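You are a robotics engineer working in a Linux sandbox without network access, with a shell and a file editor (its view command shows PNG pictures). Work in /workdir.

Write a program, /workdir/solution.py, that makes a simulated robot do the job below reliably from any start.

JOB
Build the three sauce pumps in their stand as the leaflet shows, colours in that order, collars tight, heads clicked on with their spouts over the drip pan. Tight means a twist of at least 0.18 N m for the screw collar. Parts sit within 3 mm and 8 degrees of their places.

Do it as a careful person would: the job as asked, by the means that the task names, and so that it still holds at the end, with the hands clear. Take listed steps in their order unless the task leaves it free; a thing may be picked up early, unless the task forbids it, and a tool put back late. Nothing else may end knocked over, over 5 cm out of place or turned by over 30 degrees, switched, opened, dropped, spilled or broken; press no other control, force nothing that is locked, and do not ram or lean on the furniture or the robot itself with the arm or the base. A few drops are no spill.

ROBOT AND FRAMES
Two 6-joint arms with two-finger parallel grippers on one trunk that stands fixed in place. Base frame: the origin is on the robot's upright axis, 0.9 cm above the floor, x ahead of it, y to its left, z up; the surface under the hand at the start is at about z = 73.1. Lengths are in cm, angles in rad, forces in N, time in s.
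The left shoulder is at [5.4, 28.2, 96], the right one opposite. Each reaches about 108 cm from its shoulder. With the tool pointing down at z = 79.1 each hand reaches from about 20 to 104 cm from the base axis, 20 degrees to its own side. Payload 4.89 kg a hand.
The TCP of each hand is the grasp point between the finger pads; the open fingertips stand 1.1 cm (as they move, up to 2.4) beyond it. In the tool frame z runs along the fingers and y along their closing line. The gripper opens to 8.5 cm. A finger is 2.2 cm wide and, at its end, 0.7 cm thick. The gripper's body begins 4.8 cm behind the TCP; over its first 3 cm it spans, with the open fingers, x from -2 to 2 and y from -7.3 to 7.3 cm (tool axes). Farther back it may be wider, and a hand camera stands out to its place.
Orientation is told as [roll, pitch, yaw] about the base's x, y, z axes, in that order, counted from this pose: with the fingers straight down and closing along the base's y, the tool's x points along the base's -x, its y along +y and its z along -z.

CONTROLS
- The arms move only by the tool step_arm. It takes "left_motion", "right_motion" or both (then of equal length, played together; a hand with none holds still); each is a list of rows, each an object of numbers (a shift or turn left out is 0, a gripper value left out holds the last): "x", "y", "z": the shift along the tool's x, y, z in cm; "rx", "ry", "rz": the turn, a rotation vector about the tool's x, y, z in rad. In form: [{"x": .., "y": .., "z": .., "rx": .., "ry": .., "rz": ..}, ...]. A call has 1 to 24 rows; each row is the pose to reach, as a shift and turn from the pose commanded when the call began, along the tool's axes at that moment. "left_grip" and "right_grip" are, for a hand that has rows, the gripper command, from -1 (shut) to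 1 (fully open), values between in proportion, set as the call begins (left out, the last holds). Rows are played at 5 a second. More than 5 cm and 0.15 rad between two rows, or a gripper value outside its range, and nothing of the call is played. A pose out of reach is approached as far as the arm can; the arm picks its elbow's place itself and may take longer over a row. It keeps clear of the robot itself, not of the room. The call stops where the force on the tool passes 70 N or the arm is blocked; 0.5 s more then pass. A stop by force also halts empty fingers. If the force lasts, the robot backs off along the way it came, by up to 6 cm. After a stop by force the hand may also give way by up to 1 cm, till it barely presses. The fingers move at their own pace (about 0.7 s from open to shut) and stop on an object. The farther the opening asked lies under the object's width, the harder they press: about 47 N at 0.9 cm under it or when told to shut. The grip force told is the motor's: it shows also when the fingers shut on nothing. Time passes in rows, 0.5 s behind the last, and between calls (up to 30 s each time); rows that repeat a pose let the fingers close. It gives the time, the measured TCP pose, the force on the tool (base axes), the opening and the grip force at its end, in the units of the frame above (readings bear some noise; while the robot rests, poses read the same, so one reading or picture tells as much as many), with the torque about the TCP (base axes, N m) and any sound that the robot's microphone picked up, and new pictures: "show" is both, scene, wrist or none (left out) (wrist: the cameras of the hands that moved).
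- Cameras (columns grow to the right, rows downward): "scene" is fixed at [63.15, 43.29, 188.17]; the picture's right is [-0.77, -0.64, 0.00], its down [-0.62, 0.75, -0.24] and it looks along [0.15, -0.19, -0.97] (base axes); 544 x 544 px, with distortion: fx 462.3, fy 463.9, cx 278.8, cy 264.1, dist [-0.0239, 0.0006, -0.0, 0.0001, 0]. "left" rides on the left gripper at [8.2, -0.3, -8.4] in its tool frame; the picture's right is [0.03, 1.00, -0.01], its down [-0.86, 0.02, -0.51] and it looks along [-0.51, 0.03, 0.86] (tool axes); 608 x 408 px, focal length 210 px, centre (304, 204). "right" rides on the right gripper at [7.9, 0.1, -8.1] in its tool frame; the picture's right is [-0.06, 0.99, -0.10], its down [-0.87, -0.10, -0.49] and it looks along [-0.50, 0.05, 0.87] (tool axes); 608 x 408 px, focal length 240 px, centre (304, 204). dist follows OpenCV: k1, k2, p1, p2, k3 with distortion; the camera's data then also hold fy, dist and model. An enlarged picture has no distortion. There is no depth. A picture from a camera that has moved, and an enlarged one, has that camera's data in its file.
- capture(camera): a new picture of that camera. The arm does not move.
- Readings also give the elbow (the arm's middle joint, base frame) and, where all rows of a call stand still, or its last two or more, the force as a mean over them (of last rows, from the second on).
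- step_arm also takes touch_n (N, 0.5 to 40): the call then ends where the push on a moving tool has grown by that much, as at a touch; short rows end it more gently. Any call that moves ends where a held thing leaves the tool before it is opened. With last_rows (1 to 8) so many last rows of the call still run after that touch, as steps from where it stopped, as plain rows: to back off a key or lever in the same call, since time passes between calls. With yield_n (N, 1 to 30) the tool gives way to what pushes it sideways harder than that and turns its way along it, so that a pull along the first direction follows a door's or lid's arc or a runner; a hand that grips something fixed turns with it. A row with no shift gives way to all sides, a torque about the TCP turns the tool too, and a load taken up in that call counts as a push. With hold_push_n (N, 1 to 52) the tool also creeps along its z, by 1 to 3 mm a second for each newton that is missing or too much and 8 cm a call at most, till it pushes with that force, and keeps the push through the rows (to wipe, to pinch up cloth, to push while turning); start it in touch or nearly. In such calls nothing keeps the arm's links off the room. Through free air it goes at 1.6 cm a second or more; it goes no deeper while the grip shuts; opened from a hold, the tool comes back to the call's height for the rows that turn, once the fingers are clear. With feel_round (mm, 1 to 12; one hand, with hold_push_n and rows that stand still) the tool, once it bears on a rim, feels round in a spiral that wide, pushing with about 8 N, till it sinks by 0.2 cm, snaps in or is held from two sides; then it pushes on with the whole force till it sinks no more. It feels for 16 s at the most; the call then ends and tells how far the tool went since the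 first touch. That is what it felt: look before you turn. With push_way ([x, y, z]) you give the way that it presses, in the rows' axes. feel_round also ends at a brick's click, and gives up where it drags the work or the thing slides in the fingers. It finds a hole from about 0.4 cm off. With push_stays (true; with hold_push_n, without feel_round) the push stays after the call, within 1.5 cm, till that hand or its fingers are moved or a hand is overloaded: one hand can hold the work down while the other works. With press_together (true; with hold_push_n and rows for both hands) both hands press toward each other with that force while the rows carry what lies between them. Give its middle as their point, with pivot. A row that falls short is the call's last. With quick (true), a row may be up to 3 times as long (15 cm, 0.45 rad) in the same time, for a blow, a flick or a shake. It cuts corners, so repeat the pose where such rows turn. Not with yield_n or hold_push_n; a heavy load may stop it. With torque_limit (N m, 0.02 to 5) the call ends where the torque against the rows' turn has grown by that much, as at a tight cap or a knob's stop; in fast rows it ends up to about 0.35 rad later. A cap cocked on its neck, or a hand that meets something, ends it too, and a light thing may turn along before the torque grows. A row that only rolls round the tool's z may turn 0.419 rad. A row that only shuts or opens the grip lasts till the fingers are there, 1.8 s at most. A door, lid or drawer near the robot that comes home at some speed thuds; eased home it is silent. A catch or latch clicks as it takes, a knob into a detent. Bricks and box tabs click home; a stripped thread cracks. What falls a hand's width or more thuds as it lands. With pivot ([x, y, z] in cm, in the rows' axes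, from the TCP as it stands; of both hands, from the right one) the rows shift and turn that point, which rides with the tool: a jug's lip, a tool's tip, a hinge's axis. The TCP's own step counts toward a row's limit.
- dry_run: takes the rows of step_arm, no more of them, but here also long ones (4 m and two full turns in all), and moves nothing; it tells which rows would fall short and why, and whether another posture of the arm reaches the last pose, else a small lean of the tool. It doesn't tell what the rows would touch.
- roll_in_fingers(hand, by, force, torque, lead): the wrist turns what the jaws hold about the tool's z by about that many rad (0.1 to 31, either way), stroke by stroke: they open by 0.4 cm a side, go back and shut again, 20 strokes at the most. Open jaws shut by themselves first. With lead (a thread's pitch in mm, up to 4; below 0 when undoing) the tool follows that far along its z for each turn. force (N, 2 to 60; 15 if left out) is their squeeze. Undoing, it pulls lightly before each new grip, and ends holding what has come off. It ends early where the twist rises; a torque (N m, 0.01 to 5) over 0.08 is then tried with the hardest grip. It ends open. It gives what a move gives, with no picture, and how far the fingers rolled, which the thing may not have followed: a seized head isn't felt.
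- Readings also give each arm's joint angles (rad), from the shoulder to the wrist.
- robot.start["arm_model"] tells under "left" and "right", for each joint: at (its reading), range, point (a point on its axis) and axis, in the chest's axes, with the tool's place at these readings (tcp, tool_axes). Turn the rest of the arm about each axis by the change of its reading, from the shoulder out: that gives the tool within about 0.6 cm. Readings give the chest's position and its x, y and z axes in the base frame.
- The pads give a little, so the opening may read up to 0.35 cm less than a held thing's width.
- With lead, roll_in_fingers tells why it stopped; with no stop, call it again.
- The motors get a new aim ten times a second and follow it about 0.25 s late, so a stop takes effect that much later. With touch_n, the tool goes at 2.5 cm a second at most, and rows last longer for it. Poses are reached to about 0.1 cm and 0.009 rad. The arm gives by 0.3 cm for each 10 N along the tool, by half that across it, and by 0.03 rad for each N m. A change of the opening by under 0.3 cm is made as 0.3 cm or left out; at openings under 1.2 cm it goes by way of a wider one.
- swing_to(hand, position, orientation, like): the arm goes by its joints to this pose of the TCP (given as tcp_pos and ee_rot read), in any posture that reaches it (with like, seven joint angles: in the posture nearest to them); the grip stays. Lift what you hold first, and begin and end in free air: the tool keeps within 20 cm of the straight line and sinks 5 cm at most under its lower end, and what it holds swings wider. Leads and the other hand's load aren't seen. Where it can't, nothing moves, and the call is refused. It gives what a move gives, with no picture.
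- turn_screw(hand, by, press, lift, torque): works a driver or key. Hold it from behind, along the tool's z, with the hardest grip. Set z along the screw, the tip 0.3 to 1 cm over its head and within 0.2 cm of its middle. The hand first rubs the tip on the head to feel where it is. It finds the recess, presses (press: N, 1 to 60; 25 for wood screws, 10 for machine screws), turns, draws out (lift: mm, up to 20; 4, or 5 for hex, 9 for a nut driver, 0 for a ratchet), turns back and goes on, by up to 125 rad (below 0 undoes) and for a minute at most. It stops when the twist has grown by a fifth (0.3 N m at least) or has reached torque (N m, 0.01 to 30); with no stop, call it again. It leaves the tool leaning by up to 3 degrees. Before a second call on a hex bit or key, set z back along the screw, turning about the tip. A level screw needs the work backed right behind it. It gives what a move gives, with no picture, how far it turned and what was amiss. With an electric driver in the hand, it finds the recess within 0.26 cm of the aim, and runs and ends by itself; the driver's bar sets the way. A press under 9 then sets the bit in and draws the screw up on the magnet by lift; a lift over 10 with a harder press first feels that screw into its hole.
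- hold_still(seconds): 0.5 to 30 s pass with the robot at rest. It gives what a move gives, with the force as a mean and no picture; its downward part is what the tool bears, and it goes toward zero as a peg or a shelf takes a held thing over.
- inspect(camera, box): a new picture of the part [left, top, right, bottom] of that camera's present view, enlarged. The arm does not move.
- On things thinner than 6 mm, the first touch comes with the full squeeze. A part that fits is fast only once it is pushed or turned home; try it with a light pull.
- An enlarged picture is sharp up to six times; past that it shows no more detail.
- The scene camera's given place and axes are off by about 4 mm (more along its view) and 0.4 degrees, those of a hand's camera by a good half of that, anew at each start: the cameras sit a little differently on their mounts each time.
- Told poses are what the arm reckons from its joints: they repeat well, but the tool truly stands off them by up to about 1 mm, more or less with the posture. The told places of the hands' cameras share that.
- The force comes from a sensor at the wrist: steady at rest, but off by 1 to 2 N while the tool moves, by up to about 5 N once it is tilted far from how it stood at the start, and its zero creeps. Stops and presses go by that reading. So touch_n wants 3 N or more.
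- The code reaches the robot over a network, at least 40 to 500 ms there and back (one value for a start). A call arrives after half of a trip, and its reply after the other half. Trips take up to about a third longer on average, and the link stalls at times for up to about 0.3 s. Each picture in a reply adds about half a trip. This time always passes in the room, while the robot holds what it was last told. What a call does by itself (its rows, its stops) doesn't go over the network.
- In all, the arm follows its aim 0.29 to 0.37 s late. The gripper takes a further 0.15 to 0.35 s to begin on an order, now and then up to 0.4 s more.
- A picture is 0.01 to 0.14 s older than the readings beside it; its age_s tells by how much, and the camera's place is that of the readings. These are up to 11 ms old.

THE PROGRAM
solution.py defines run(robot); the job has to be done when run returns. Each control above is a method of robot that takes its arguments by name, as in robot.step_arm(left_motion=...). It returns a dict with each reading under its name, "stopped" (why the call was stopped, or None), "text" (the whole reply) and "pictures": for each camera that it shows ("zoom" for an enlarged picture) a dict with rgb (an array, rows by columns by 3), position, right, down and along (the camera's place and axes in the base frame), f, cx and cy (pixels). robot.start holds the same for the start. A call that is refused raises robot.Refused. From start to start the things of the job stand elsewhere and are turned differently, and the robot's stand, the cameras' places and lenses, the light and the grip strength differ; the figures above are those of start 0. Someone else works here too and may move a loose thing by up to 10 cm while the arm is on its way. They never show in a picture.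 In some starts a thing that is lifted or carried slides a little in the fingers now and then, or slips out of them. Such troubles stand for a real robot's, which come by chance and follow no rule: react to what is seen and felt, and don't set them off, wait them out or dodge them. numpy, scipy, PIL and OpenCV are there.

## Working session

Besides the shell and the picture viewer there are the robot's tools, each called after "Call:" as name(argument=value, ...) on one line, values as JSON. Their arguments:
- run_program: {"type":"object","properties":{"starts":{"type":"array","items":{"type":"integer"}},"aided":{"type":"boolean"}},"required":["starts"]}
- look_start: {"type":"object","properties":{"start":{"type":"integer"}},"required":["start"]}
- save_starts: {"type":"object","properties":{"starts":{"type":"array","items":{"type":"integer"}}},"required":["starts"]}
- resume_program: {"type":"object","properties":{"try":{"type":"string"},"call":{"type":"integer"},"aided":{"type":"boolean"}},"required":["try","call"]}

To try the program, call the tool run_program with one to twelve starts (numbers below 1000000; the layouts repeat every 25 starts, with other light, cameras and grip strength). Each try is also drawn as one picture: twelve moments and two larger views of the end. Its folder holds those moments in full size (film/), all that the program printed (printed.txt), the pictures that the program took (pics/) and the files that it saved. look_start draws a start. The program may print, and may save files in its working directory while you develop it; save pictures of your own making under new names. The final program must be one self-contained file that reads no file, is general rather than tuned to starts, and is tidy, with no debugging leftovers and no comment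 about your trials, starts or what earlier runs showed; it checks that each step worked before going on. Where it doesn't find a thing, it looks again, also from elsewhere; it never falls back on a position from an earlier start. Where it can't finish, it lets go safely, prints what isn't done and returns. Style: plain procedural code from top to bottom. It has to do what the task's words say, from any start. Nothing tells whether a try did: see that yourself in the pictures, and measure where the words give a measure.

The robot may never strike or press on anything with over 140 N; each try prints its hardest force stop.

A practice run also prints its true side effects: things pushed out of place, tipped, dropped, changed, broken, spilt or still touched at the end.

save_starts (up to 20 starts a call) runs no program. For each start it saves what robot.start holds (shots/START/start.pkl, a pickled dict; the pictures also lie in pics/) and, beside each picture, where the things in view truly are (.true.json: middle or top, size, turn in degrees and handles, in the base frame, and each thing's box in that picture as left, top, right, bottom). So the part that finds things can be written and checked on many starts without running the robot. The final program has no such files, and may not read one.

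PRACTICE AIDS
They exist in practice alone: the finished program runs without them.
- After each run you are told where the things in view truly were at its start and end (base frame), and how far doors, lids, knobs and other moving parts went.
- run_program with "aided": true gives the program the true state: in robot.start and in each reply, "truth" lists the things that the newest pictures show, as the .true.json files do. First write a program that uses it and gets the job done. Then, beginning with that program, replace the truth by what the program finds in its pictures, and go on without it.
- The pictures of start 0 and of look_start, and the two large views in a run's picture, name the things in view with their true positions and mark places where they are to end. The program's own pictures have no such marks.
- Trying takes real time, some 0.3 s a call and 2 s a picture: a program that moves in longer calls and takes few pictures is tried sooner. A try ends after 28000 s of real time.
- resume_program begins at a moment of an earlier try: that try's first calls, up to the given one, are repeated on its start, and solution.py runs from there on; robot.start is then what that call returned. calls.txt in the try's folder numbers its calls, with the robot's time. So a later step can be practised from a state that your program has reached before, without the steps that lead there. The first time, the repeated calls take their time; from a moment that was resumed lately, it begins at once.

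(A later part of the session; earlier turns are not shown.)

```bash
cd /workdir && cat src/30_arms.py src/40_vision.py src/45_search.py
```

```text
# ----------------------------------------------------------------------------
# Arms: reach, bulk and plain moves
# ----------------------------------------------------------------------------

SHOULDER = np.array([6.0, 42.0, 96.0])
UPPER_ARM, FOREARM, WRIST, SIDE_STEP, TOOL = 42.5, 39.2, 10.0, 13.4, 24.2
OPEN = 8.5


def posture(hand, poses):
    """How the arm holds each tool pose: its angles, its stretch and where its joints are."""
    shoulder = SHOULDER * (1, hand.side, 1)
    wrist = poses[..., :3, 3] - TOOL * poses[..., :3, 2]
    x, y, z = np.moveaxis(wrist - shoulder, -1, 0)
    out = np.sqrt(np.maximum(x * x + y * y - SIDE_STEP ** 2, 1.0))
    heading = np.arctan2(y, x) + np.arctan2(hand.side * SIDE_STEP, out)
    ahead = np.stack([np.cos(heading), np.sin(heading), 0 * heading], axis=-1)
    forward = np.einsum("...i,...ij->...j", ahead, poses[..., :3, :3])
    leftward = np.einsum("...i,...ij->...j", np.cross(UP, ahead), poses[..., :3, :3])
    pitch = np.arctan2(-forward[..., 2], -poses[..., 2, 2])
    lean = np.arcsin(np.clip(leftward[..., 2], -1, 1))
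    roll = np.arctan2(-leftward[..., 0], leftward[..., 1])
    out, z = out - WRIST * np.cos(pitch), z + WRIST * np.sin(pitch)
    stretch = np.hypot(out, z)
    rise = np.arctan2(z, out) + np.arccos(np.clip(
        (UPPER_ARM ** 2 + stretch ** 2 - FOREARM ** 2) / (2 * UPPER_ARM * stretch), -1, 1))
    elbow = shoulder + UPPER_ARM * (np.cos(rise)[..., None] * ahead + np.sin(rise)[..., None] * UP)
    cuff = shoulder + out[..., None] * ahead + z[..., None] * UP
    knuckle = cuff - hand.side * SIDE_STEP * np.cross(UP, ahead)
    reached = (stretch > 28) & (stretch < 80.6) & (np.abs(roll) < 2.9) & (np.abs(lean) < 1.1)
    return SimpleNamespace(angles=np.stack([heading, pitch, lean, roll], axis=-1), stretch=stretch,
                           joints=np.stack([elbow, cuff, knuckle, wrist], axis=-2), reached=reached)


def fingertip(opening):
    """How far the fingertips stand beyond the TCP."""
    return math.sqrt(5.715 ** 2 - (opening / 2 - 0.52) ** 2) - 3.21


def gripper_balls(opening):
    """Balls (x, y, z, radius) that fill the gripper and its camera, in the tool frame."""
    tip, half = fingertip(opening), opening / 2
    finger = [(x, half + 0.36, tip - back, 0.4)
              for x in (-0.75, 0, 0.75) for back in (0.36, 1.0, 1.8, 2.6, 3.4)]
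    finger += [(x, half + 0.8, tip - back, 0.55) for x in (-0.55, 0.55) for back in (1.2, 2.1, 3.0)]
    finger += [(x, half + y, tip - back, 0.7)
               for x in (-1.3, 0, 1.3) for y, back in ((0.9, 4.2), (1.8, 4.6), (2.5, 5.1))]
    finger += [(0, half + 1.2, tip - 6.8, 2.2), (0, half / 2 + 2.8, -9.0, 2.4),
               (-1.6, 1.6, -8.4, 2.3), (1.6, 1.6, -8.4, 2.3)]
    body = [(0, 0, -back, 4.6) for back in (11, 14, 17, 20)]
    body += [(-4.4, 0, -11, 2.6), (8.4, 0, -10.2, 3.0), (5.5, 0, -13.5, 2.8)]
    return np.array(finger + [(x, -y, z, radius) for x, y, z, radius in finger] + body)


def note(hand, reply):
    """Keep the readings of a reply."""
    name = hand.name
    axes = Rotation.from_euler("xyz", reply[f"{name}_ee_rot"]).as_matrix()
    hand.tool = frame(axes, reply[f"{name}_tcp_pos"]) @ DOWN
    hand.force = np.array(reply[f"{name}_contact_force"], float)
    hand.opening = min(reply[f"{name}_grip_width"], OPEN + 0.1)


def between(hand, start, end, step=4.5):
    """Poses along a straight line, turning the way that keeps the wrist in its range."""
    first, last = posture(hand, np.array([start, end])).angles
    count = max(1, math.ceil(apart(start, end)[0] / step))
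    while True:
        poses = [start] + [
            frame(Rotation.from_euler("ZYX", angles[:3]).as_matrix(), place)
            @ spin(z=angles[3]) @ DOWN
            for angles, place in zip(np.linspace(first, last, count + 1)[1:],
                                     np.linspace(start[:3, 3], end[:3, 3], count + 1)[1:])]
        widest = max(apart(one, two)[1] for one, two in zip(poses, poses[1:]))
        if widest < 0.14:
            return poses[1:]
        count = math.ceil(count * widest / 0.135)


def play(hand, poses, opening=None, **guard):
    """Move through poses; tell whether the move ran to its end."""
    if opening is not None:
        guard[f"{hand.name}_grip"] = float(np.clip(2 * opening / OPEN - 1, -1, 1))
    for first in range(0, len(poses), 24):
        batch = poses[first:first + 24]
        steps = [inverse(hand.aim) @ pose for pose in batch]
        rows = [dict(zip(("x", "y", "z", "rx", "ry", "rz"),
                         map(float, (*step[:3, 3], *turn_of(step))))) for step in steps]
        hand.reply = hand.robot.step_arm(**{f"{hand.name}_motion": rows}, **guard)
        note(hand, hand.reply)
        lag = inverse(batch[-1]) @ hand.tool
        distance, angle = apart(batch[-1], hand.tool)
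        trust = 1.0 if hand.reply["stopped"] or distance > 0.12 or angle > 0.012 else 0.25
        hand.aim = batch[-1] @ shift(*trust * lag[:3, 3]) @ spin(*trust * turn_of(lag))
        if hand.reply["stopped"]:
            return False
    return True


def move(hand, pose, step=4.5, **guard):
    """Move straight to a pose and settle there."""
    return play(hand, between(hand, hand.aim, pose, step) + [pose], **guard)


def set_opening(hand, opening):
    """Drive the fingers to an opening and wait till they stand."""
    play(hand, [hand.aim] * 6, opening)


# ----------------------------------------------------------------------------
# Vision: fit the edges of a shape to pictures
# ----------------------------------------------------------------------------

# How far a fit may shift (cm) and turn (rad) something along and about x, y, z.
FIXED = (0, 0, 0, 0, 0, 0)
ON_TABLE = (1.0, 1.0, 0.02, 0.002, 0.002, 0.3)
LOOSE = (1.0, 1.0, 0.1, 0.03, 0.03, 0.3)
IN_FINGERS = (0.15, 0.03, 0.15, 0.01, 0.04, 0.01)


def camera_of(picture):
    return picture.tool @ picture.hand.mount


def pixels_of(picture, seen):
    """The pixels of points that are given in the camera's frame."""
    return seen[..., :2] / np.maximum(seen[..., 2:], 0.3) * picture.f + picture.centre


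def sample(image, pixels):
    """The values of an image at an array (rows, columns, 2) of pixels; 0 outside it."""
    return cv2.remap(image, pixels.astype(np.float32), None, cv2.INTER_LINEAR)


def blot(mask, pixels):
    cv2.fillConvexPoly(mask, cv2.convexHull(pixels.round().astype(np.int32)), 0)


def make_picture(hand, shot):
    """A picture with its slopes, its colours against the grey around, and its free part."""
    picture = SimpleNamespace(hand=hand, tool=hand.tool, f=shot["f"], rgb=shot["rgb"],
                              centre=np.array([shot["cx"], shot["cy"]], np.float32) - 0.5)
    tip, half = fingertip(hand.opening), hand.opening / 2
    hiding = [box(-2.2, 2.2, -4, 4, -7.5, -5.9)]
    for sign in SIGNS:
        hiding += [box(-1.15, 1.15, sign * (half - 0.04), sign * (half + 0.85), -3, tip + 0.05),
                   box(-0.9, 0.9, sign * half, sign * (half + 1.6), -3, tip - 0.4),
                   box(-1.6, 1.6, sign * (half + 0.1), sign * (half + 3.3), -5, tip - 3.7),
                   box(-2.1, 2.1, sign * half, sign * (half + 3.3), -7, tip - 4.6)
                   + box(-2.1, 2.1, sign * 0.5, sign * 4, -7.5, -7)]
    picture.free = np.ones(shot["rgb"].shape[:2], np.float32)
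    for corners in hiding:
        blot(picture.free, pixels_of(picture, apply(inverse(hand.mount), corners)))
    smooth = cv2.GaussianBlur(shot["rgb"].astype(np.float32), (0, 0), 0.9)
    picture.colours = smooth / (np.median(smooth[picture.free > 0], axis=0) + 1)
    picture.slopes = [cv2.Sobel(smooth, cv2.CV_32F, *order, scale=1 / 8)
                      for order in ((1, 0), (0, 1))]
    return picture


def edges_in_view(thing, picture, others):
    """The edge points of a thing that a picture should show."""
    camera = camera_of(picture)
    index, rim = outline(thing.shape, apply(inverse(thing.pose), camera[:3, 3]))
    points = apply(thing.pose, thing.shape.at[index])
    seen = apply(inverse(camera), points)
    pixels = pixels_of(picture, seen)
    ways = pixels_of(picture, seen + thing.shape.way[index] @ thing.pose[:3, :3].T
                     @ camera[:3, :3]) - pixels
    shown = (sample(picture.free, pixels[None])[0] > 0.99) & (seen[:, 2] > 2)
    sights = unit(points - camera[:3, 3])
    for other in others:
        size = np.linalg.norm(other.shape.corners - other.shape.middle, axis=1).max()
        passing = np.linalg.norm(np.cross(middle_of(other) - camera[:3, 3], sights), axis=1)
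        near = np.flatnonzero(shown & (passing < size))
        if other is not thing and len(near):
            into = inverse(other.pose)
            shown[near] = ~crossings(other.shape, apply(into, (points - 0.15 * sights)[near]),
                                     apply(into, camera[:3, 3]))[0]
    normals = unit(ways[:, ::-1] * (-1, 1))
    across = np.column_stack([normals, -(normals * seen[:, :2]).sum(axis=1) / seen[:, 2]])
    weights = np.minimum(np.linalg.norm(ways, axis=1), 10) * np.where(rim, 0.1, 0.04)
    return SimpleNamespace(points=points[shown], pixels=pixels[shown], normals=normals[shown],
                           across=across[shown] @ camera[:3, :3].T, weights=weights[shown],
                           grain=seen[shown, 2] / picture.f, rim=rim[shown])


def edges_nearby(picture, view, reach):
    """Offsets (cm) and strengths of the picture's edges across each edge point of a view."""
    reach = int(np.clip(reach / np.median(view.grain), 4, 45))
    steps = np.arange(-reach, reach + 1.0)
    pixels = view.pixels[:, None] + steps[:, None] * view.normals[:, None]
    slope_x, slope_y = (sample(slopes, pixels) for slopes in picture.slopes)
    x, y = view.normals.T[..., None, None]
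    across = np.linalg.norm(slope_x * x + slope_y * y, axis=2)
    along = np.linalg.norm(slope_y * x - slope_x * y, axis=2)[:, 1:-1]
    left, here, right = across[:, :-2], across[:, 1:-1], across[:, 2:]
    peak = (here > left) & (here >= right) & (here > 2 * along)
    offsets = steps[1:-1] + peak * (left - right) / np.minimum(2 * (left + right) - 4 * here, -1e-6)
    strengths = peak * sample(picture.free, pixels)[:, 1:-1] * here ** 2 / (here ** 2 + 25)
    best = np.argsort(-strengths, axis=1)[:, :5]
    return (np.take_along_axis(offsets, best, 1) * view.grain[:, None],
            np.take_along_axis(strengths, best, 1))


def levers(view, pivot):
    """How far each edge point moves across its edge for a shift and turn in a pivot's axes."""
    return np.hstack([view.across @ pivot[:3, :3],
                      np.cross(view.points - pivot[:3, 3], view.across) @ pivot[:3, :3]])


def fit(thing, pictures, others=(), play=ON_TABLE, doubt=0.4, pivot=None, growth=0, mount=FIXED):
    """Move a thing onto its edges in the pictures; tell what share of them is there.

    doubt is how far off it may be. Its size may change by growth, and the camera's place on
    the hand by mount. The thing moves in the axes of pivot, or else in the base's.
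    """
    stiffness = 1 / (np.array([*play, growth, *mount]) + 1e-6) ** 2
    moved = np.zeros(13)
    for spread in [*np.geomspace(doubt, 0.02, 6), 0.015]:
        axes = shift(*middle_of(thing)) if pivot is None else pivot
        rows = []
        for picture in pictures:
            view = edges_in_view(thing, picture, others)
            if len(view.points) > 3:
                swell = (view.across * (view.points - thing.pose[:3, 3])).sum(axis=1)
                rows.append((np.column_stack([levers(view, axes), swell,
                                              -levers(view, picture.tool)]),
                             *edges_nearby(picture, view, 3 * spread), view.weights, view.grain))
        if not rows:
            return 0.0
        effects, offsets, strengths, weights, grain = map(np.concatenate, zip(*rows))
        blur = np.hypot(spread, 0.8 * grain)
        step = np.zeros(13)
        for _ in range(6):
            misses = (offsets - (effects @ step)[:, None]) / blur[:, None]
            shares = strengths * np.exp(-0.5 * misses ** 2)
            shares /= shares.sum(axis=1, keepdims=True) + 0.15
            pulls = shares * (weights / (2 * blur) ** 2)[:, None]
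            step = np.linalg.solve((effects.T * pulls.sum(axis=1)) @ effects + np.diag(stiffness),
                                   effects.T @ (pulls * offsets).sum(axis=1) - stiffness * moved)
        moved += step
        thing.pose = axes @ shift(*step[:3]) @ spin(*step[3:6]) @ inverse(axes) @ thing.pose
        thing.shape = sized(thing.shape, thing.shape.scale * (1 + step[6]))
        hand = pictures[0].hand
        hand.mount = shift(*step[7:10]) @ spin(*step[10:]) @ hand.mount
    misses = (offsets - (effects @ step)[:, None]) / np.hypot(0.05, grain)[:, None]
    return float((strengths * np.exp(-0.5 * misses ** 2)).max(axis=1) @ weights / (weights.sum() + 2))


# ----------------------------------------------------------------------------
# Vision: search the table for a kind of thing
# ----------------------------------------------------------------------------

BENCH = (54.0, 120.0, -48.0, 92.0)


def ramp(values, low, high):
    return np.clip((values - low) / (high - low), 0, 1)


def tinted(colours, tint):
    """How well colours, told against the grey around, go with a tint: 0 to 1."""
    red, blue, light = colours[..., 0], colours[..., 2], colours.max(axis=-1)
    vivid = ramp((red - blue) / (red + 0.15), 0.25, 0.45)
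    black = ramp(light, 0.6, 0.35) * (1 - vivid)
    return {"vivid": vivid, "black": black, "white": ramp(colours.min(axis=-1), 0.9, 1.3),
            "grey": (1 - vivid) * ramp(light, 0.2, 0.45), "any": 1 + 0 * red}[tint]


def grain_of(world, picture):
    """For each pixel, the strength and the (doubled) way of the unexplained edges near it."""
    x, y = picture.slopes
    tensor = np.dstack([(x * x + y * y).sum(2), (y * y - x * x).sum(2), -2 * (x * y).sum(2)])
    unexplained = picture.free.copy()
    for thing in world.things:
        for corners in thing.shape.solids:
            seen = apply(inverse(camera_of(picture)) @ thing.pose, corners)
            if seen[:, 2].min() > 1:
                blot(unexplained, pixels_of(picture, seen))
    unexplained = cv2.erode(unexplained, np.ones((5, 5)))
    tensor *= unexplained[..., None] / np.sqrt(tensor[..., :1] + 16)
    height = camera_of(picture)[2, 3] - world.table
    tensor = cv2.GaussianBlur(tensor, (0, 0), 0.28 * picture.f / height)
    return np.dstack([tensor / (tensor[..., :1] + 2.5), unexplained])


def hint_of(world, picture, grain, tint):
    """For each pixel: is it of this tint and near an edge, and does it stand out of the table?"""
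    per_cm = picture.f / (camera_of(picture)[2, 3] - world.table)
    narrow, wide = (2 * round(radius * per_cm) + 1 for radius in (0.4, 2.0))
    spot, ground = (cv2.medianBlur(picture.rgb, size) + np.float32(20) for size in (narrow, wide))
    fitting = (cv2.blur(tinted(picture.colours, tint), (3, 3)) * grain[..., 3]
               * ramp(cv2.dilate(grain[..., 0], np.ones((wide, wide))), 0.3, 0.6))
    standing_out = ramp(np.abs(spot / ground - 1).max(axis=2), 0.03, 0.2)
    return np.dstack([fitting, fitting * standing_out, grain[..., 3]])


def sketch(shape, azimuth, elevation, count=40):
    """A few edge points, and points a step along their edges, as seen from a direction."""
    index, rim = outline(shape, shape.middle + (spin(z=azimuth) @ spin(y=-elevation))[:3, 0] * 45)
    sums = np.cumsum(np.linalg.norm(shape.way[index], axis=1) * np.where(rim, 1, 0.5))
    index = index[np.searchsorted(sums, (np.arange(count) + 0.5) / count * sums[-1])]
    return np.concatenate([shape.at[index], shape.at[index] + 0.1 * unit(shape.way[index])])


def sightings(picture, points):
    """The pixels of points, and how much the picture counts for each."""
    seen = apply(inverse(camera_of(picture)), points)
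    pixels = pixels_of(picture, seen)
    return pixels, sample(picture.free, pixels) * ramp(np.linalg.norm(seen, axis=-1), 72, 40)


def edge_scores(shape, poses, picture, grain, sketches):
    """For many poses of a shape: the share of its edges that is found, and that is in view."""
    poses = (inverse(camera_of(picture)) @ poses).astype(np.float32)
    eyes = unit(-np.einsum("ni,nij->nj", poses[:, :3, 3], poses[:, :3, :3]) - shape.middle)
    sides = np.column_stack([np.arctan2(eyes[:, 1], eyes[:, 0]), np.arcsin(eyes[:, 2])])
    sides, which = np.unique((sides / 0.3).round() @ (1, 1j), return_inverse=True)
    for side in set(sides) - set(sketches):
        sketches[side] = sketch(shape, 0.3 * side.real, 0.3 * side.imag).astype(np.float32)
    points = np.array([sketches[side] for side in sides])[which]
    pixels, ahead = np.split(pixels_of(
        picture, points @ poses[:, :3, :3].transpose(0, 2, 1) + poses[:, None, :3, 3]), 2, axis=1)
    x, y = np.moveaxis(ahead - pixels, -1, 0)
    found = sample(grain, pixels)
    agreeing = (found[..., 1] * (x * x - y * y) + found[..., 2] * 2 * x * y) / (x * x + y * y + 1e-6)
    return np.array([(agreeing * found[..., 3]).mean(axis=1), found[..., 3].mean(axis=1)])


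def candidates(world, kind, pictures, area, count):
    """The poses on the table at which a kind of thing fits the pictures best."""
    _, tint, alike, rests = KINDS[kind]
    shape = new_thing(world, kind, None).shape
    size = np.linalg.norm(shape.corners - shape.middle, axis=1).max()
    spacing = 1.0 if size > 9 else 0.6
    spots = np.stack(np.meshgrid(np.arange(*area[:2], spacing), np.arange(*area[2:], spacing),
                                 world.table), axis=-1)[:, :, 0]
    grains = [grain_of(world, picture) for picture in pictures]
    hints = [hint_of(world, *pair, tint) for pair in zip(pictures, grains)]
    sketches, poses, scores = {}, [], []
    for tilt, height in rests:
        rest = spin(x=tilt) @ shift(*-shape.middle)
        rise = height * shape.scale - apply(rest, shape.corners)[:, 2].min()
        pixels, weights = zip(*(sightings(picture, spots + rise * UP) for picture in pictures))
        weights = weights / (np.sum(weights, axis=0) + 0.3)
        hint = sum(sample(*pair) * share[..., None] for *pair, share in zip(hints, pixels, weights))
        hint /= hint[..., 2:] + 0.1
        likely = hint[..., 0] > 0.35
        alike_here = 1 if tilt % math.pi else alike
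        yaws = max(1, math.ceil(math.tau * size / (1.4 * spacing * alike_here)) if alike_here else 1)
        for yaw in np.arange(yaws) * math.tau / (yaws * max(alike_here, 1)):
            batch = np.tile(spin(z=yaw) @ rest, (likely.sum(), 1, 1))
            batch[:, :3, 3] += spots[likely] + rise * UP
            shares = np.zeros((2, len(batch)))
            for picture, grain, weight in zip(pictures, grains, weights[:, likely]):
                used = weight > 0.05
                if used.any():
                    shares[:, used] += weight[used] * edge_scores(shape, batch[used], picture,
                                                                  grain, sketches)
            score = shares[0] / (shares[1] + 0.15) + 0.25 * (size < 9) * hint[likely, 1]
            best = np.argsort(-score)[:400]
            poses.append(batch[best])
            scores.append(score[best])
    poses, scores = np.concatenate(poses), np.concatenate(scores)
    marks = poses[:, :3] @ np.array([[*shape.middle, 1], [0, 0, 0, 1], [0, 3 * (alike == 1), 0, 1]]).T
    chosen = []
    while len(chosen) < count and len(scores) and scores.max() > 0.2:
        best = scores.argmax()
        chosen.append(poses[best])
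        scores[np.linalg.norm(marks - marks[best], axis=1).max(axis=1) < 2.2] = 0
    return chosen


def colours_inside(thing, picture, others):
    """The colours of the picture where it shows the thing."""
    eye = camera_of(picture)[:3, 3]
    skin = thing.shape.skin[::1 + len(thing.shape.skin) // 150]
    points = apply(thing.pose, skin + 0.2 * unit(thing.shape.middle - skin))
    pixels, weights = sightings(picture, points[None])
    shown = weights[0] > 0.05
    for other in others:
        if other is not thing and length(middle_of(other) - middle_of(thing)) < 25:
            into = inverse(other.pose)
            shown &= ~crossings(other.shape, apply(into, points), apply(into, eye))[0]
    return sample(picture.colours, pixels)[0][shown]


def colours_of(world, thing, pictures):
    return np.concatenate([colours_inside(thing, picture, world.things) for picture in pictures])


def match(world, thing, pictures, **freedom):
    """Fit a thing; tell how well its edges and its tint agree with the pictures, 0 to 1."""
    share = fit(thing, pictures, world.things, **freedom)
    tints = tinted(colours_of(world, thing, pictures), KINDS[thing.kind][1])
    return share * float(ramp(tints.sum() / (len(tints) + 3), 0.0, 0.45))


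def overlaps(world, thing):
    """Whether a thing would stand where another one is."""
    points = apply(thing.pose, thing.shape.skin[::5])
    inside = np.zeros(len(points), bool)
    for other in world.things:
        if other is not thing and length(middle_of(other) - middle_of(thing)) < 30:
            local = apply(inverse(other.pose), points)
            inside |= np.min([depth_outside(p, local) for p in other.shape.planes], axis=0) < 0.15
    return inside.mean() > 0.4


def search(world, kind, pictures, count=1, area=BENCH, enough=0.42):
    """Add up to count things of a kind to the world; also give the best doubtful place."""
    trials = [new_thing(world, kind, pose)
              for pose in candidates(world, kind, pictures, area, 12 + 3 * count)]
    own_size = {"growth": 0.1, "doubt": 1.5} if kind == "leaflet" else {}
    rated = [(match(world, thing, pictures, play=LOOSE, **own_size), thing) for thing in trials]
    found = []
    for share, thing in sorted(rated, key=lambda pair: -pair[0]):
        if len(found) < count and not overlaps(world, thing):
            if share < enough:
                return found, middle_of(thing)
            found.append(thing)
            world.things.append(thing)
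    return found, None


def by_hue(samples):
    """The names of three sets of colour samples, of which one is of each sauce's colour."""
    hues = []
    for colours in samples:
        vivid = colours[tinted(colours, "vivid") > 0.5]
        if len(vivid) < 5:
            return None
        hues.append(np.median((vivid[:, 1] - vivid[:, 2]) / (vivid[:, 0] - vivid[:, 2])))
    if np.diff(np.sort(hues)).min() < 0.08:
        return None
    return [("red", "brown", "yellow")[rank] for rank in np.argsort(np.argsort(hues))]
```

```bash
cd /workdir && cat src/50_plan.py src/60_look.py
```

```text
# ----------------------------------------------------------------------------
# Planning: grips, free spots and ways through the air
# ----------------------------------------------------------------------------

APPROACH = 6.0
TILTS = np.radians(np.arange(-135, 136, 15))

# Ways to hold each kind: the point between the pads, the width there, how far the tips reach
# past that point, the closing lines (degrees about z from y), the tilts about them, and a cost.
ALL_ROUND = range(0, 360, 30)
HOLDS = {
    "stand": [((0, 3.55, 4.0), 6.8, 1.5, (0, 180), TILTS, 0),
              ((0, 0.45, 4.0), 0.6, 0.9, (0, 180), TILTS, 1),
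              ((-4, 2.9, 3.6), 2.44, 1.5, (90, 270), TILTS, 2),
              ((4, 2.9, 3.6), 2.44, 1.5, (90, 270), TILTS, 2)],
    "rack": [((0, 6, 9.9), 5.0, 1.8, (0, 180), TILTS, 0)],
    "plate": [((0, 0, 3.45), 6.0, 0.7, (90, 270), TILTS, 0)],
    "pan": [((0, 0, 1.4), 5.24, 0.8, (0, 180), TILTS, 0),
            ((0, -2.52, 1.8), 0.2, 0.4, (0, 180), [0], 1),
            ((0, 2.52, 1.8), 0.2, 0.4, (0, 180), [0], 1)],
    "bottle": [((0, 0, 8.0), 5.38, 1.1, (0, 90, 180, 270), TILTS, 0),
               ((0, 0, 10.6), 3.14, 0.7, ALL_ROUND, TILTS[6:13], 1.5)],
    "barrel": [((0, 0, 10.75), 2.1, 0.3, range(0, 360, 15), TILTS[4:15], 0),
               ((0, 0, 8.0), 2.1, 0.6, range(0, 360, 15), TILTS[np.abs(TILTS) > 0.7], 0)],
    "plunger": [((0, 0, 6.5), 1.2, 1.0, ALL_ROUND, TILTS, 0)],
    "collar": [((0, 0, 1.1), 4.16, 0.6, ALL_ROUND, TILTS, 0)],
    "head": [((0, 0, 1.7), 3.1, 0.9, (50, 70, 90, 110, 130, 230, 250, 270, 290, 310), TILTS, 0)],
}


def grips_of(thing):
    """The ways to hold a thing, each with its tool pose in the thing's frame."""
    scale = thing.shape.scale
    return [SimpleNamespace(
        pose=shift(*np.multiply(point, scale)) @ spin(z=math.radians(line)) @ spin(y=tilt)
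        @ DOWN @ shift(z=bite - fingertip(width * scale)),
        width=width * scale, opening=min(OPEN, width * scale + 1.0), cost=cost)
        for point, width, bite, lines, tilts, cost in HOLDS[thing.kind]
        for line in lines for tilt in tilts]


def obstacles(things):
    return cKDTree(np.concatenate([apply(thing.pose, thing.shape.skin) for thing in things]))


def gaps(world, tree, centres, radii, enough):
    """The room around each ball, up to enough."""
    room = np.minimum(centres[..., 2] - world.table - radii, enough)
    for radius in np.unique(radii):
        alike = radii == radius
        nearest = tree.query(centres[:, alike], distance_upper_bound=radius + enough)[0]
        room[:, alike] = np.minimum(room[:, alike], nearest - radius)
    return room


def clearance(world, tree, hand, poses, balls, enough=2.5):
    """For each tool pose, the least room around the fingers and around the rest of the arm."""
    joints = posture(hand, poses).joints
    links = np.concatenate([np.linspace(joints[:, k], joints[:, k + 1], count, axis=1)[:, 1:]
                            for k, count in enumerate((6, 3, 3))], axis=1)
    centres = balls[:, :3] @ poses[:, :3, :3].transpose(0, 2, 1) + poses[:, None, :3, 3]
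    radii = np.concatenate([balls[:, 3], np.full(links.shape[1], 6.5)])
    room = gaps(world, tree, np.concatenate([centres, links], axis=1), radii, enough)
    return room[:, radii < 1].min(axis=1), room[:, radii >= 1].min(axis=1)


def effort(hand, poses):
    """What it costs an arm to hold each tool pose; endless where it can't."""
    held = posture(hand, poses)
    tilt = np.arccos(np.clip(-poses[..., 2, 2], -1, 1))
    cost = 1.5 * tilt ** 2 + 0.05 * held.angles[..., 3] ** 2 + 0.5 * ramp(held.stretch, 77, 81)
    return np.where(held.reached & (tilt < 1.2), cost, np.inf)


def grip_costs(world, grips, poses, tree=None):
    """The cost of each (pose of a thing, hand, grip), of taking or leaving the thing there."""
    tools = np.asarray(poses)[:, None] @ np.array([grip.pose for grip in grips])
    openings = np.array([grip.opening for grip in grips])
    costs = []
    for hand in world.hands:
        cost = effort(hand, tools) + [grip.cost for grip in grips]
        cost[~posture(hand, shift(z=APPROACH) @ tools).reached] = np.inf
        cost[~posture(hand, tools @ shift(z=-APPROACH)).reached] = np.inf
        for opening in np.unique(openings) if tree else ():
            for back in (0, 0.4 * APPROACH, APPROACH):
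                tried = np.isfinite(cost) & (openings == opening)
                fingers, rest = clearance(world, tree, hand, tools[tried] @ shift(z=-back),
                                          gripper_balls(opening), 1.5)
                crowding = 0.5 * ramp(fingers, 0.8, 0) ** 2 + 0.5 * ramp(rest, 1.5, 0)
                cost[tried] += np.where((fingers > 0.06) & (rest > 0.2), crowding, np.inf)
        costs.append(cost)
    return np.stack(costs, axis=1)


def footprint(thing, pose=None):
    points = apply(thing.pose if pose is None else pose, thing.shape.skin)
    return thinned(points[:, :2], 1.0)


def inside_table(world, points):
    """How far points (x, y) lie inside the part of the table that things were found on."""
    return -(points @ world.border[:, :2].T + world.border[:, 2]).max(axis=-1)


def free_poses(world, thing, shunned=()):
    """Roomy places all over the table to put a thing down, off the shunned footprints."""
    others = without(world.things, thing)
    taken = cKDTree(np.concatenate([*map(footprint, others), *shunned,
                                    *(footprint(other, other.home) for other in others)]))
    spots = np.mgrid[BENCH[0]:BENCH[1]:2, BENCH[2]:BENCH[3]:2].reshape(2, -1).T
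    poses, costs = [], []
    for tilt, height in KINDS[thing.kind][3]:
        for yaw in turns(12) if height == 0 else ():
            rest = yaw @ spin(x=tilt) @ shift(*-thing.shape.middle)
            rest[2, 3] += world.table - apply(rest, thing.shape.corners)[:, 2].min()
            covered = spots[:, None] + footprint(thing, rest)
            room = taken.query(covered, distance_upper_bound=8)[0].min(axis=1)
            margin = inside_table(world, covered).min(axis=1)
            cost = (2 * ramp(room, 8, 0) ** 2 + ramp(margin, 6, 0)
                    + 0.02 * np.linalg.norm(spots - middle_of(thing)[:2], axis=1))
            order = [k for k in np.argsort(cost) if room[k] > 1.5 and margin[k] > 0]
            cells = np.unique((spots[order] / 16).round(), axis=0, return_index=True)[1]
            poses += [shift(*spots[order[k]]) @ rest for k in cells]
            costs += [cost[order[k]] for k in cells]
    return np.reshape(poses, (-1, 4, 4)), np.array(costs)


def raised(hand, pose, level):
    """A pose lifted to a level, and drawn in toward the shoulder as far as that needs."""
    pose = shift(z=max(0.0, level - pose[2, 3])) @ pose
    inward = unit(SHOULDER[:2] * (1, hand.side) - pose[:2, 3])
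    while posture(hand, pose).stretch > 80.8:
        pose = shift(*0.5 * inward) @ pose
    return pose


def travel(world, hand, goal, opening=None):
    """Go to a pose through the air, high enough for the arm and its load to pass everything."""
    balls = gripper_balls(max(hand.opening, opening or 0))
    if hand.load:
        points = thinned(apply(hand.hold, hand.load.shape.skin), 1.2)
        balls = np.concatenate([balls, np.column_stack([points, np.full(len(points), 0.4)])])
    tree = obstacles(without(world.things, hand.load))
    for level in world.table + np.arange(0, 42, 2.0):
        start, end = raised(hand, hand.aim, level), raised(hand, goal, level)
        passage = np.array([start] + between(hand, start, end, 1.5))
        if np.min(clearance(world, tree, hand, passage, balls)) > 1.5:
            break
    stops = [hand.aim, start, end, goal]
    path = [pose for one, two in zip(stops, stops[1:]) if max(apart(one, two)) > 0.001
            for pose in between(hand, one, two, 3.5 if hand.load else 4.5) + [two]]
    if not play(hand, path + [goal], opening):
        raise RuntimeError(f"the {hand.name} arm was stopped: {hand.reply['stopped']}")


def rest_pose(hand):
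    return shift(48, 50 * hand.side, 110) @ DOWN


def take_turn(world, hand):
    """Get the other hand out of this one's way."""
    for other in without(world.hands, hand):
        if apart(other.aim, rest_pose(other))[0] > 1:
            travel(world, other, rest_pose(other))


# ----------------------------------------------------------------------------
# Looking: the survey, the leaflet, and finding a thing again
# ----------------------------------------------------------------------------

COUNTS = {"leaflet": 1, "rack": 1, "bottle": 3, "head": 3, "collar": 3, "plate": 3, "barrel": 3}


def around(point, reach):
    return point[0] - reach, point[0] + reach, point[1] - reach, point[1] + reach


def snap(hand, points=None):
    """A picture from a hand's camera: its whole view, or enlarged around these points."""
    if points is None:
        return make_picture(hand, hand.robot.capture(camera=hand.name)["pictures"][hand.name])
    size = np.array(hand.lens.rgb.shape[1::-1])
    pixels = np.clip(pixels_of(hand.lens, apply(inverse(hand.tool @ hand.mount), points)), 0, size)
    half = size / 2 * np.clip(((np.ptp(pixels, axis=0) + 24) / size).max(), 0.22, 0.9)
    middle = np.clip((pixels.min(axis=0) + pixels.max(axis=0)) / 2, half, size - half)
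    part = [int(value) for value in (*(middle - half), *(middle + half))]
    return make_picture(hand, hand.robot.inspect(camera=hand.name, box=part)["pictures"]["zoom"])


def look_at(world, point, radius, distance=28.0, hands=None, earlier=()):
    """Take a picture of what lies round a point, from a clear side unlike the earlier ones."""
    views = np.array([shift(*point) @ heading @ spin(y=tilt) @ roll @ spin(y=0.3) @ DOWN
                      for heading in turns(12) for tilt in (0.15, 0.4, 0.7) for roll in turns(12)])
    tree = obstacles(world.things)
    best = (np.inf, None, None)
    for hand in hands or world.hands:
        tools = views @ shift(*-hand.mount[:3, 3] - distance * spin(y=-0.3)[:3, 2])
        eyes = (tools @ hand.mount)[:, :3, 3]
        sights = np.linspace(point + 3 * unit(eyes - point), eyes, 20, axis=1)
        cost = (effort(hand, tools) + 0.02 * np.linalg.norm(tools[:, :3, 3] - hand.aim[:3, 3], axis=1)
                + 2 * ramp(tree.query(sights, distance_upper_bound=2)[0].min(axis=1), 2, 0))
        for picture in earlier:
            camera = camera_of(picture)
            cost += 2 * ramp(unit(eyes - point) @ unit(camera[:3, 3] - point), 0.85, 1)
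            cost += 1.5 * ramp(tools[:, :3, 1] @ picture.tool[:3, 1], -0.5, 1)
        cost[np.min(clearance(world, tree, hand, tools, gripper_balls(OPEN)), axis=0) < 2] = np.inf
        if cost.min() < best[0]:
            best = (cost.min(), hand, tools[cost.argmin()])
    _, hand, tool = best
    if hand is None:
        if distance > 55:
            raise RuntimeError("no hand gets a view of the place")
        return look_at(world, point, radius, distance + 10, hands, earlier)
    take_turn(world, hand)
    travel(world, hand, tool, OPEN)
    return snap(hand, point + radius * np.concatenate([np.eye(3), -np.eye(3)]))


def sweep(world, rows):
    """Pictures of the whole table from high above it; rows are (x, z, tilt) of the tool."""
    pictures = []
    for hand, stations in zip(world.hands, ([68, 43, 18], [-32, -6])):
        for x, z, tilt in rows:
            for y in stations:
                if not move(hand, shift(x, y, z) @ spin(y=-tilt) @ DOWN, opening=OPEN):
                    raise RuntimeError(f"the {hand.name} arm was stopped in its survey")
                pictures.append(snap(hand))
            stations.reverse()
        move(hand, rest_pose(hand))
    return pictures


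def place_camera(hand):
    """Find where the camera sits on the hand, by the open fingers in its picture."""
    pads = SimpleNamespace(shape=pads_shape(hand.opening), pose=hand.tool)
    picture = snap(hand, apply(hand.tool, pads.shape.corners))
    picture.free[:] = 1
    told = hand.mount
    if fit(pads, [picture], play=FIXED, doubt=0.3, mount=(0.3, 0.3, 0.3, 0, 0, 0)) < 0.4:
        hand.mount = told


def find_table(world, pictures):
    """Find the pan and the stand, and by them the table's height and the set's scale."""
    trials = []
    for world.table in np.arange(71.5, 77, 1.0):
        for pose in candidates(world, "pan", pictures, BENCH, 1):
            pan = new_thing(world, "pan", pose)
            share = match(world, pan, pictures, play=(1, 1, 1, 0, 0, 0.2), growth=0.04, doubt=0.6)
            trials.append((share, pan))
    share, pan = max(trials, key=lambda pair: pair[0], default=(0, None))
    if share < 0.4:
        return False
    world.things, world.table, world.scale = [pan], pan.pose[2, 3], pan.shape.scale
    for stand in search(world, "stand", pictures, enough=0.33)[0]:
        measure_stand(world, stand, pictures)
    return len(world.things) == 2


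def measure_stand(world, stand, pictures, mount=FIXED):
    """Fit the stand, and with it the table's height and the scale of all the parts."""
    stand.pose = shift(*stand.pose[:3, 3]) @ spin(z=yaw_of(stand.pose))
    share = match(world, stand, pictures, play=(1, 1, 0.5, 0, 0, 0.2), growth=0.02, mount=mount)
    rise = shift(z=stand.pose[2, 3] - world.table)
    world.table, world.scale = stand.pose[2, 3], stand.shape.scale
    for thing in without(world.things, stand, *all_of(world, "leaflet")):
        thing.shape, thing.pose = new_thing(world, thing.kind, None).shape, rise @ thing.pose
    return share


def find_all(world, kind, count, pictures, area=BENCH):
    """Find so many things of a kind, with closer looks where the pictures leave doubt."""
    found, doubtful = search(world, kind, pictures, count, area)
    spots = [np.array([x, y, world.table]) for x in np.arange(area[0] + 12, area[1], 22)
             for y in np.arange(area[2] + 12, area[3], 28)]
    while len(found) < count and spots:
        point = spots.pop() if doubtful is None else doubtful
        closer = [look_at(world, point, 18 if doubtful is None else 10)]
        closer.append(look_at(world, point, 18 if doubtful is None else 10, earlier=closer))
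        more, hunch = search(world, kind, closer, count - len(found), around(point, 18))
        found += more
        doubtful = hunch if doubtful is None else None
    if len(found) < count:
        raise RuntimeError(f"a {kind} was not found")
    return found


def survey(world):
    """Find everything on the table, and tell the coloured parts apart."""
    for hand in world.hands:
        move(hand, raised(hand, hand.aim, 108), opening=OPEN)
        move(hand, rest_pose(hand))
        place_camera(hand)
    pictures = sweep(world, [(68, 110, 0.0), (86, 108, 0.25)])
    if not find_table(world, pictures):
        world.things = []
        pictures += sweep(world, [(60, 106, 0.0), (76, 106, 0.0)])
        if not find_table(world, pictures):
            raise RuntimeError("the stand and its pan were not found")
    for kind, count in COUNTS.items():
        found = find_all(world, kind, count, pictures)
        if KINDS[kind][1] == "vivid":
            names = by_hue([colours_of(world, thing, pictures) for thing in found]) or by_hue(
                [colours_of(world, thing, [look_at(world, middle_of(thing), 12)]) for thing in found])
            if not names:
                raise RuntimeError(f"the colours of the {kind}s can't be told apart")
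            for thing, name in zip(found, names):
                thing.colour = name
        if kind == "plate":
            x, y, _ = np.mean([thing.pose[:3, 3] for thing in found], axis=0)
            block = new_thing(world, "block", shift(x, y, world.table) @ spin(z=yaw_of(found[0].pose)))
            match(world, block, pictures)
            world.things.append(block)
        if kind == "rack":
            for x in RACK_HOLES:
                pose = found[0].pose @ shift(x * world.scale, 0, 0.5 * world.scale)
                world.things.append(new_thing(world, "plunger", pose))


def read_leaflet(world):
    """The colours from left to right, as the view from above and the bottles' step agree."""
    leaflet = all_of(world, "leaflet")[0]
    panels = ([(14.1, 7.5), (16.4, 7.5), (18.7, 7.5)], [(7.1, 21.2), (8.8, 20.6), (10.5, 20.0)])
    patch = np.mgrid[-0.5:0.6:0.1, -0.5:0.6:0.1, 0:1].reshape(3, -1).T
    pictures, readings = [], []
    for _ in range(4):
        point = apply(leaflet.pose @ SHEET, (12, 13, 0))
        pictures.append(look_at(world, point, 15, 38, earlier=pictures))
        match(world, leaflet, pictures[-1:])
        for panel in panels:
            pixels, weights = sightings(pictures[-1], np.array(
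                [apply(leaflet.pose @ SHEET @ shift(x, y), patch) for x, y in panel]))
            order = weights.min() > 0 and by_hue(sample(pictures[-1].colours, pixels))
            if order and order in readings:
                return order
            readings.append(order)
    raise RuntimeError("the leaflet could not be read")


def find_again(world, thing, near):
    """Search for a thing that is not where it was thought, first around a point."""
    world.things = without(world.things, thing)
    try:
        point = np.array([near[0], near[1], world.table + 2])
        pictures = [look_at(world, point, 20, 34)]
        pictures.append(look_at(world, point, 20, 34, earlier=pictures))
        found = (search(world, thing.kind, pictures, 1, around(point, 25))[0]
                 or find_all(world, thing.kind, 1, pictures))
        world.things = without(world.things, *found)
        thing.pose = found[0].pose
    finally:
        world.things.append(thing)
```

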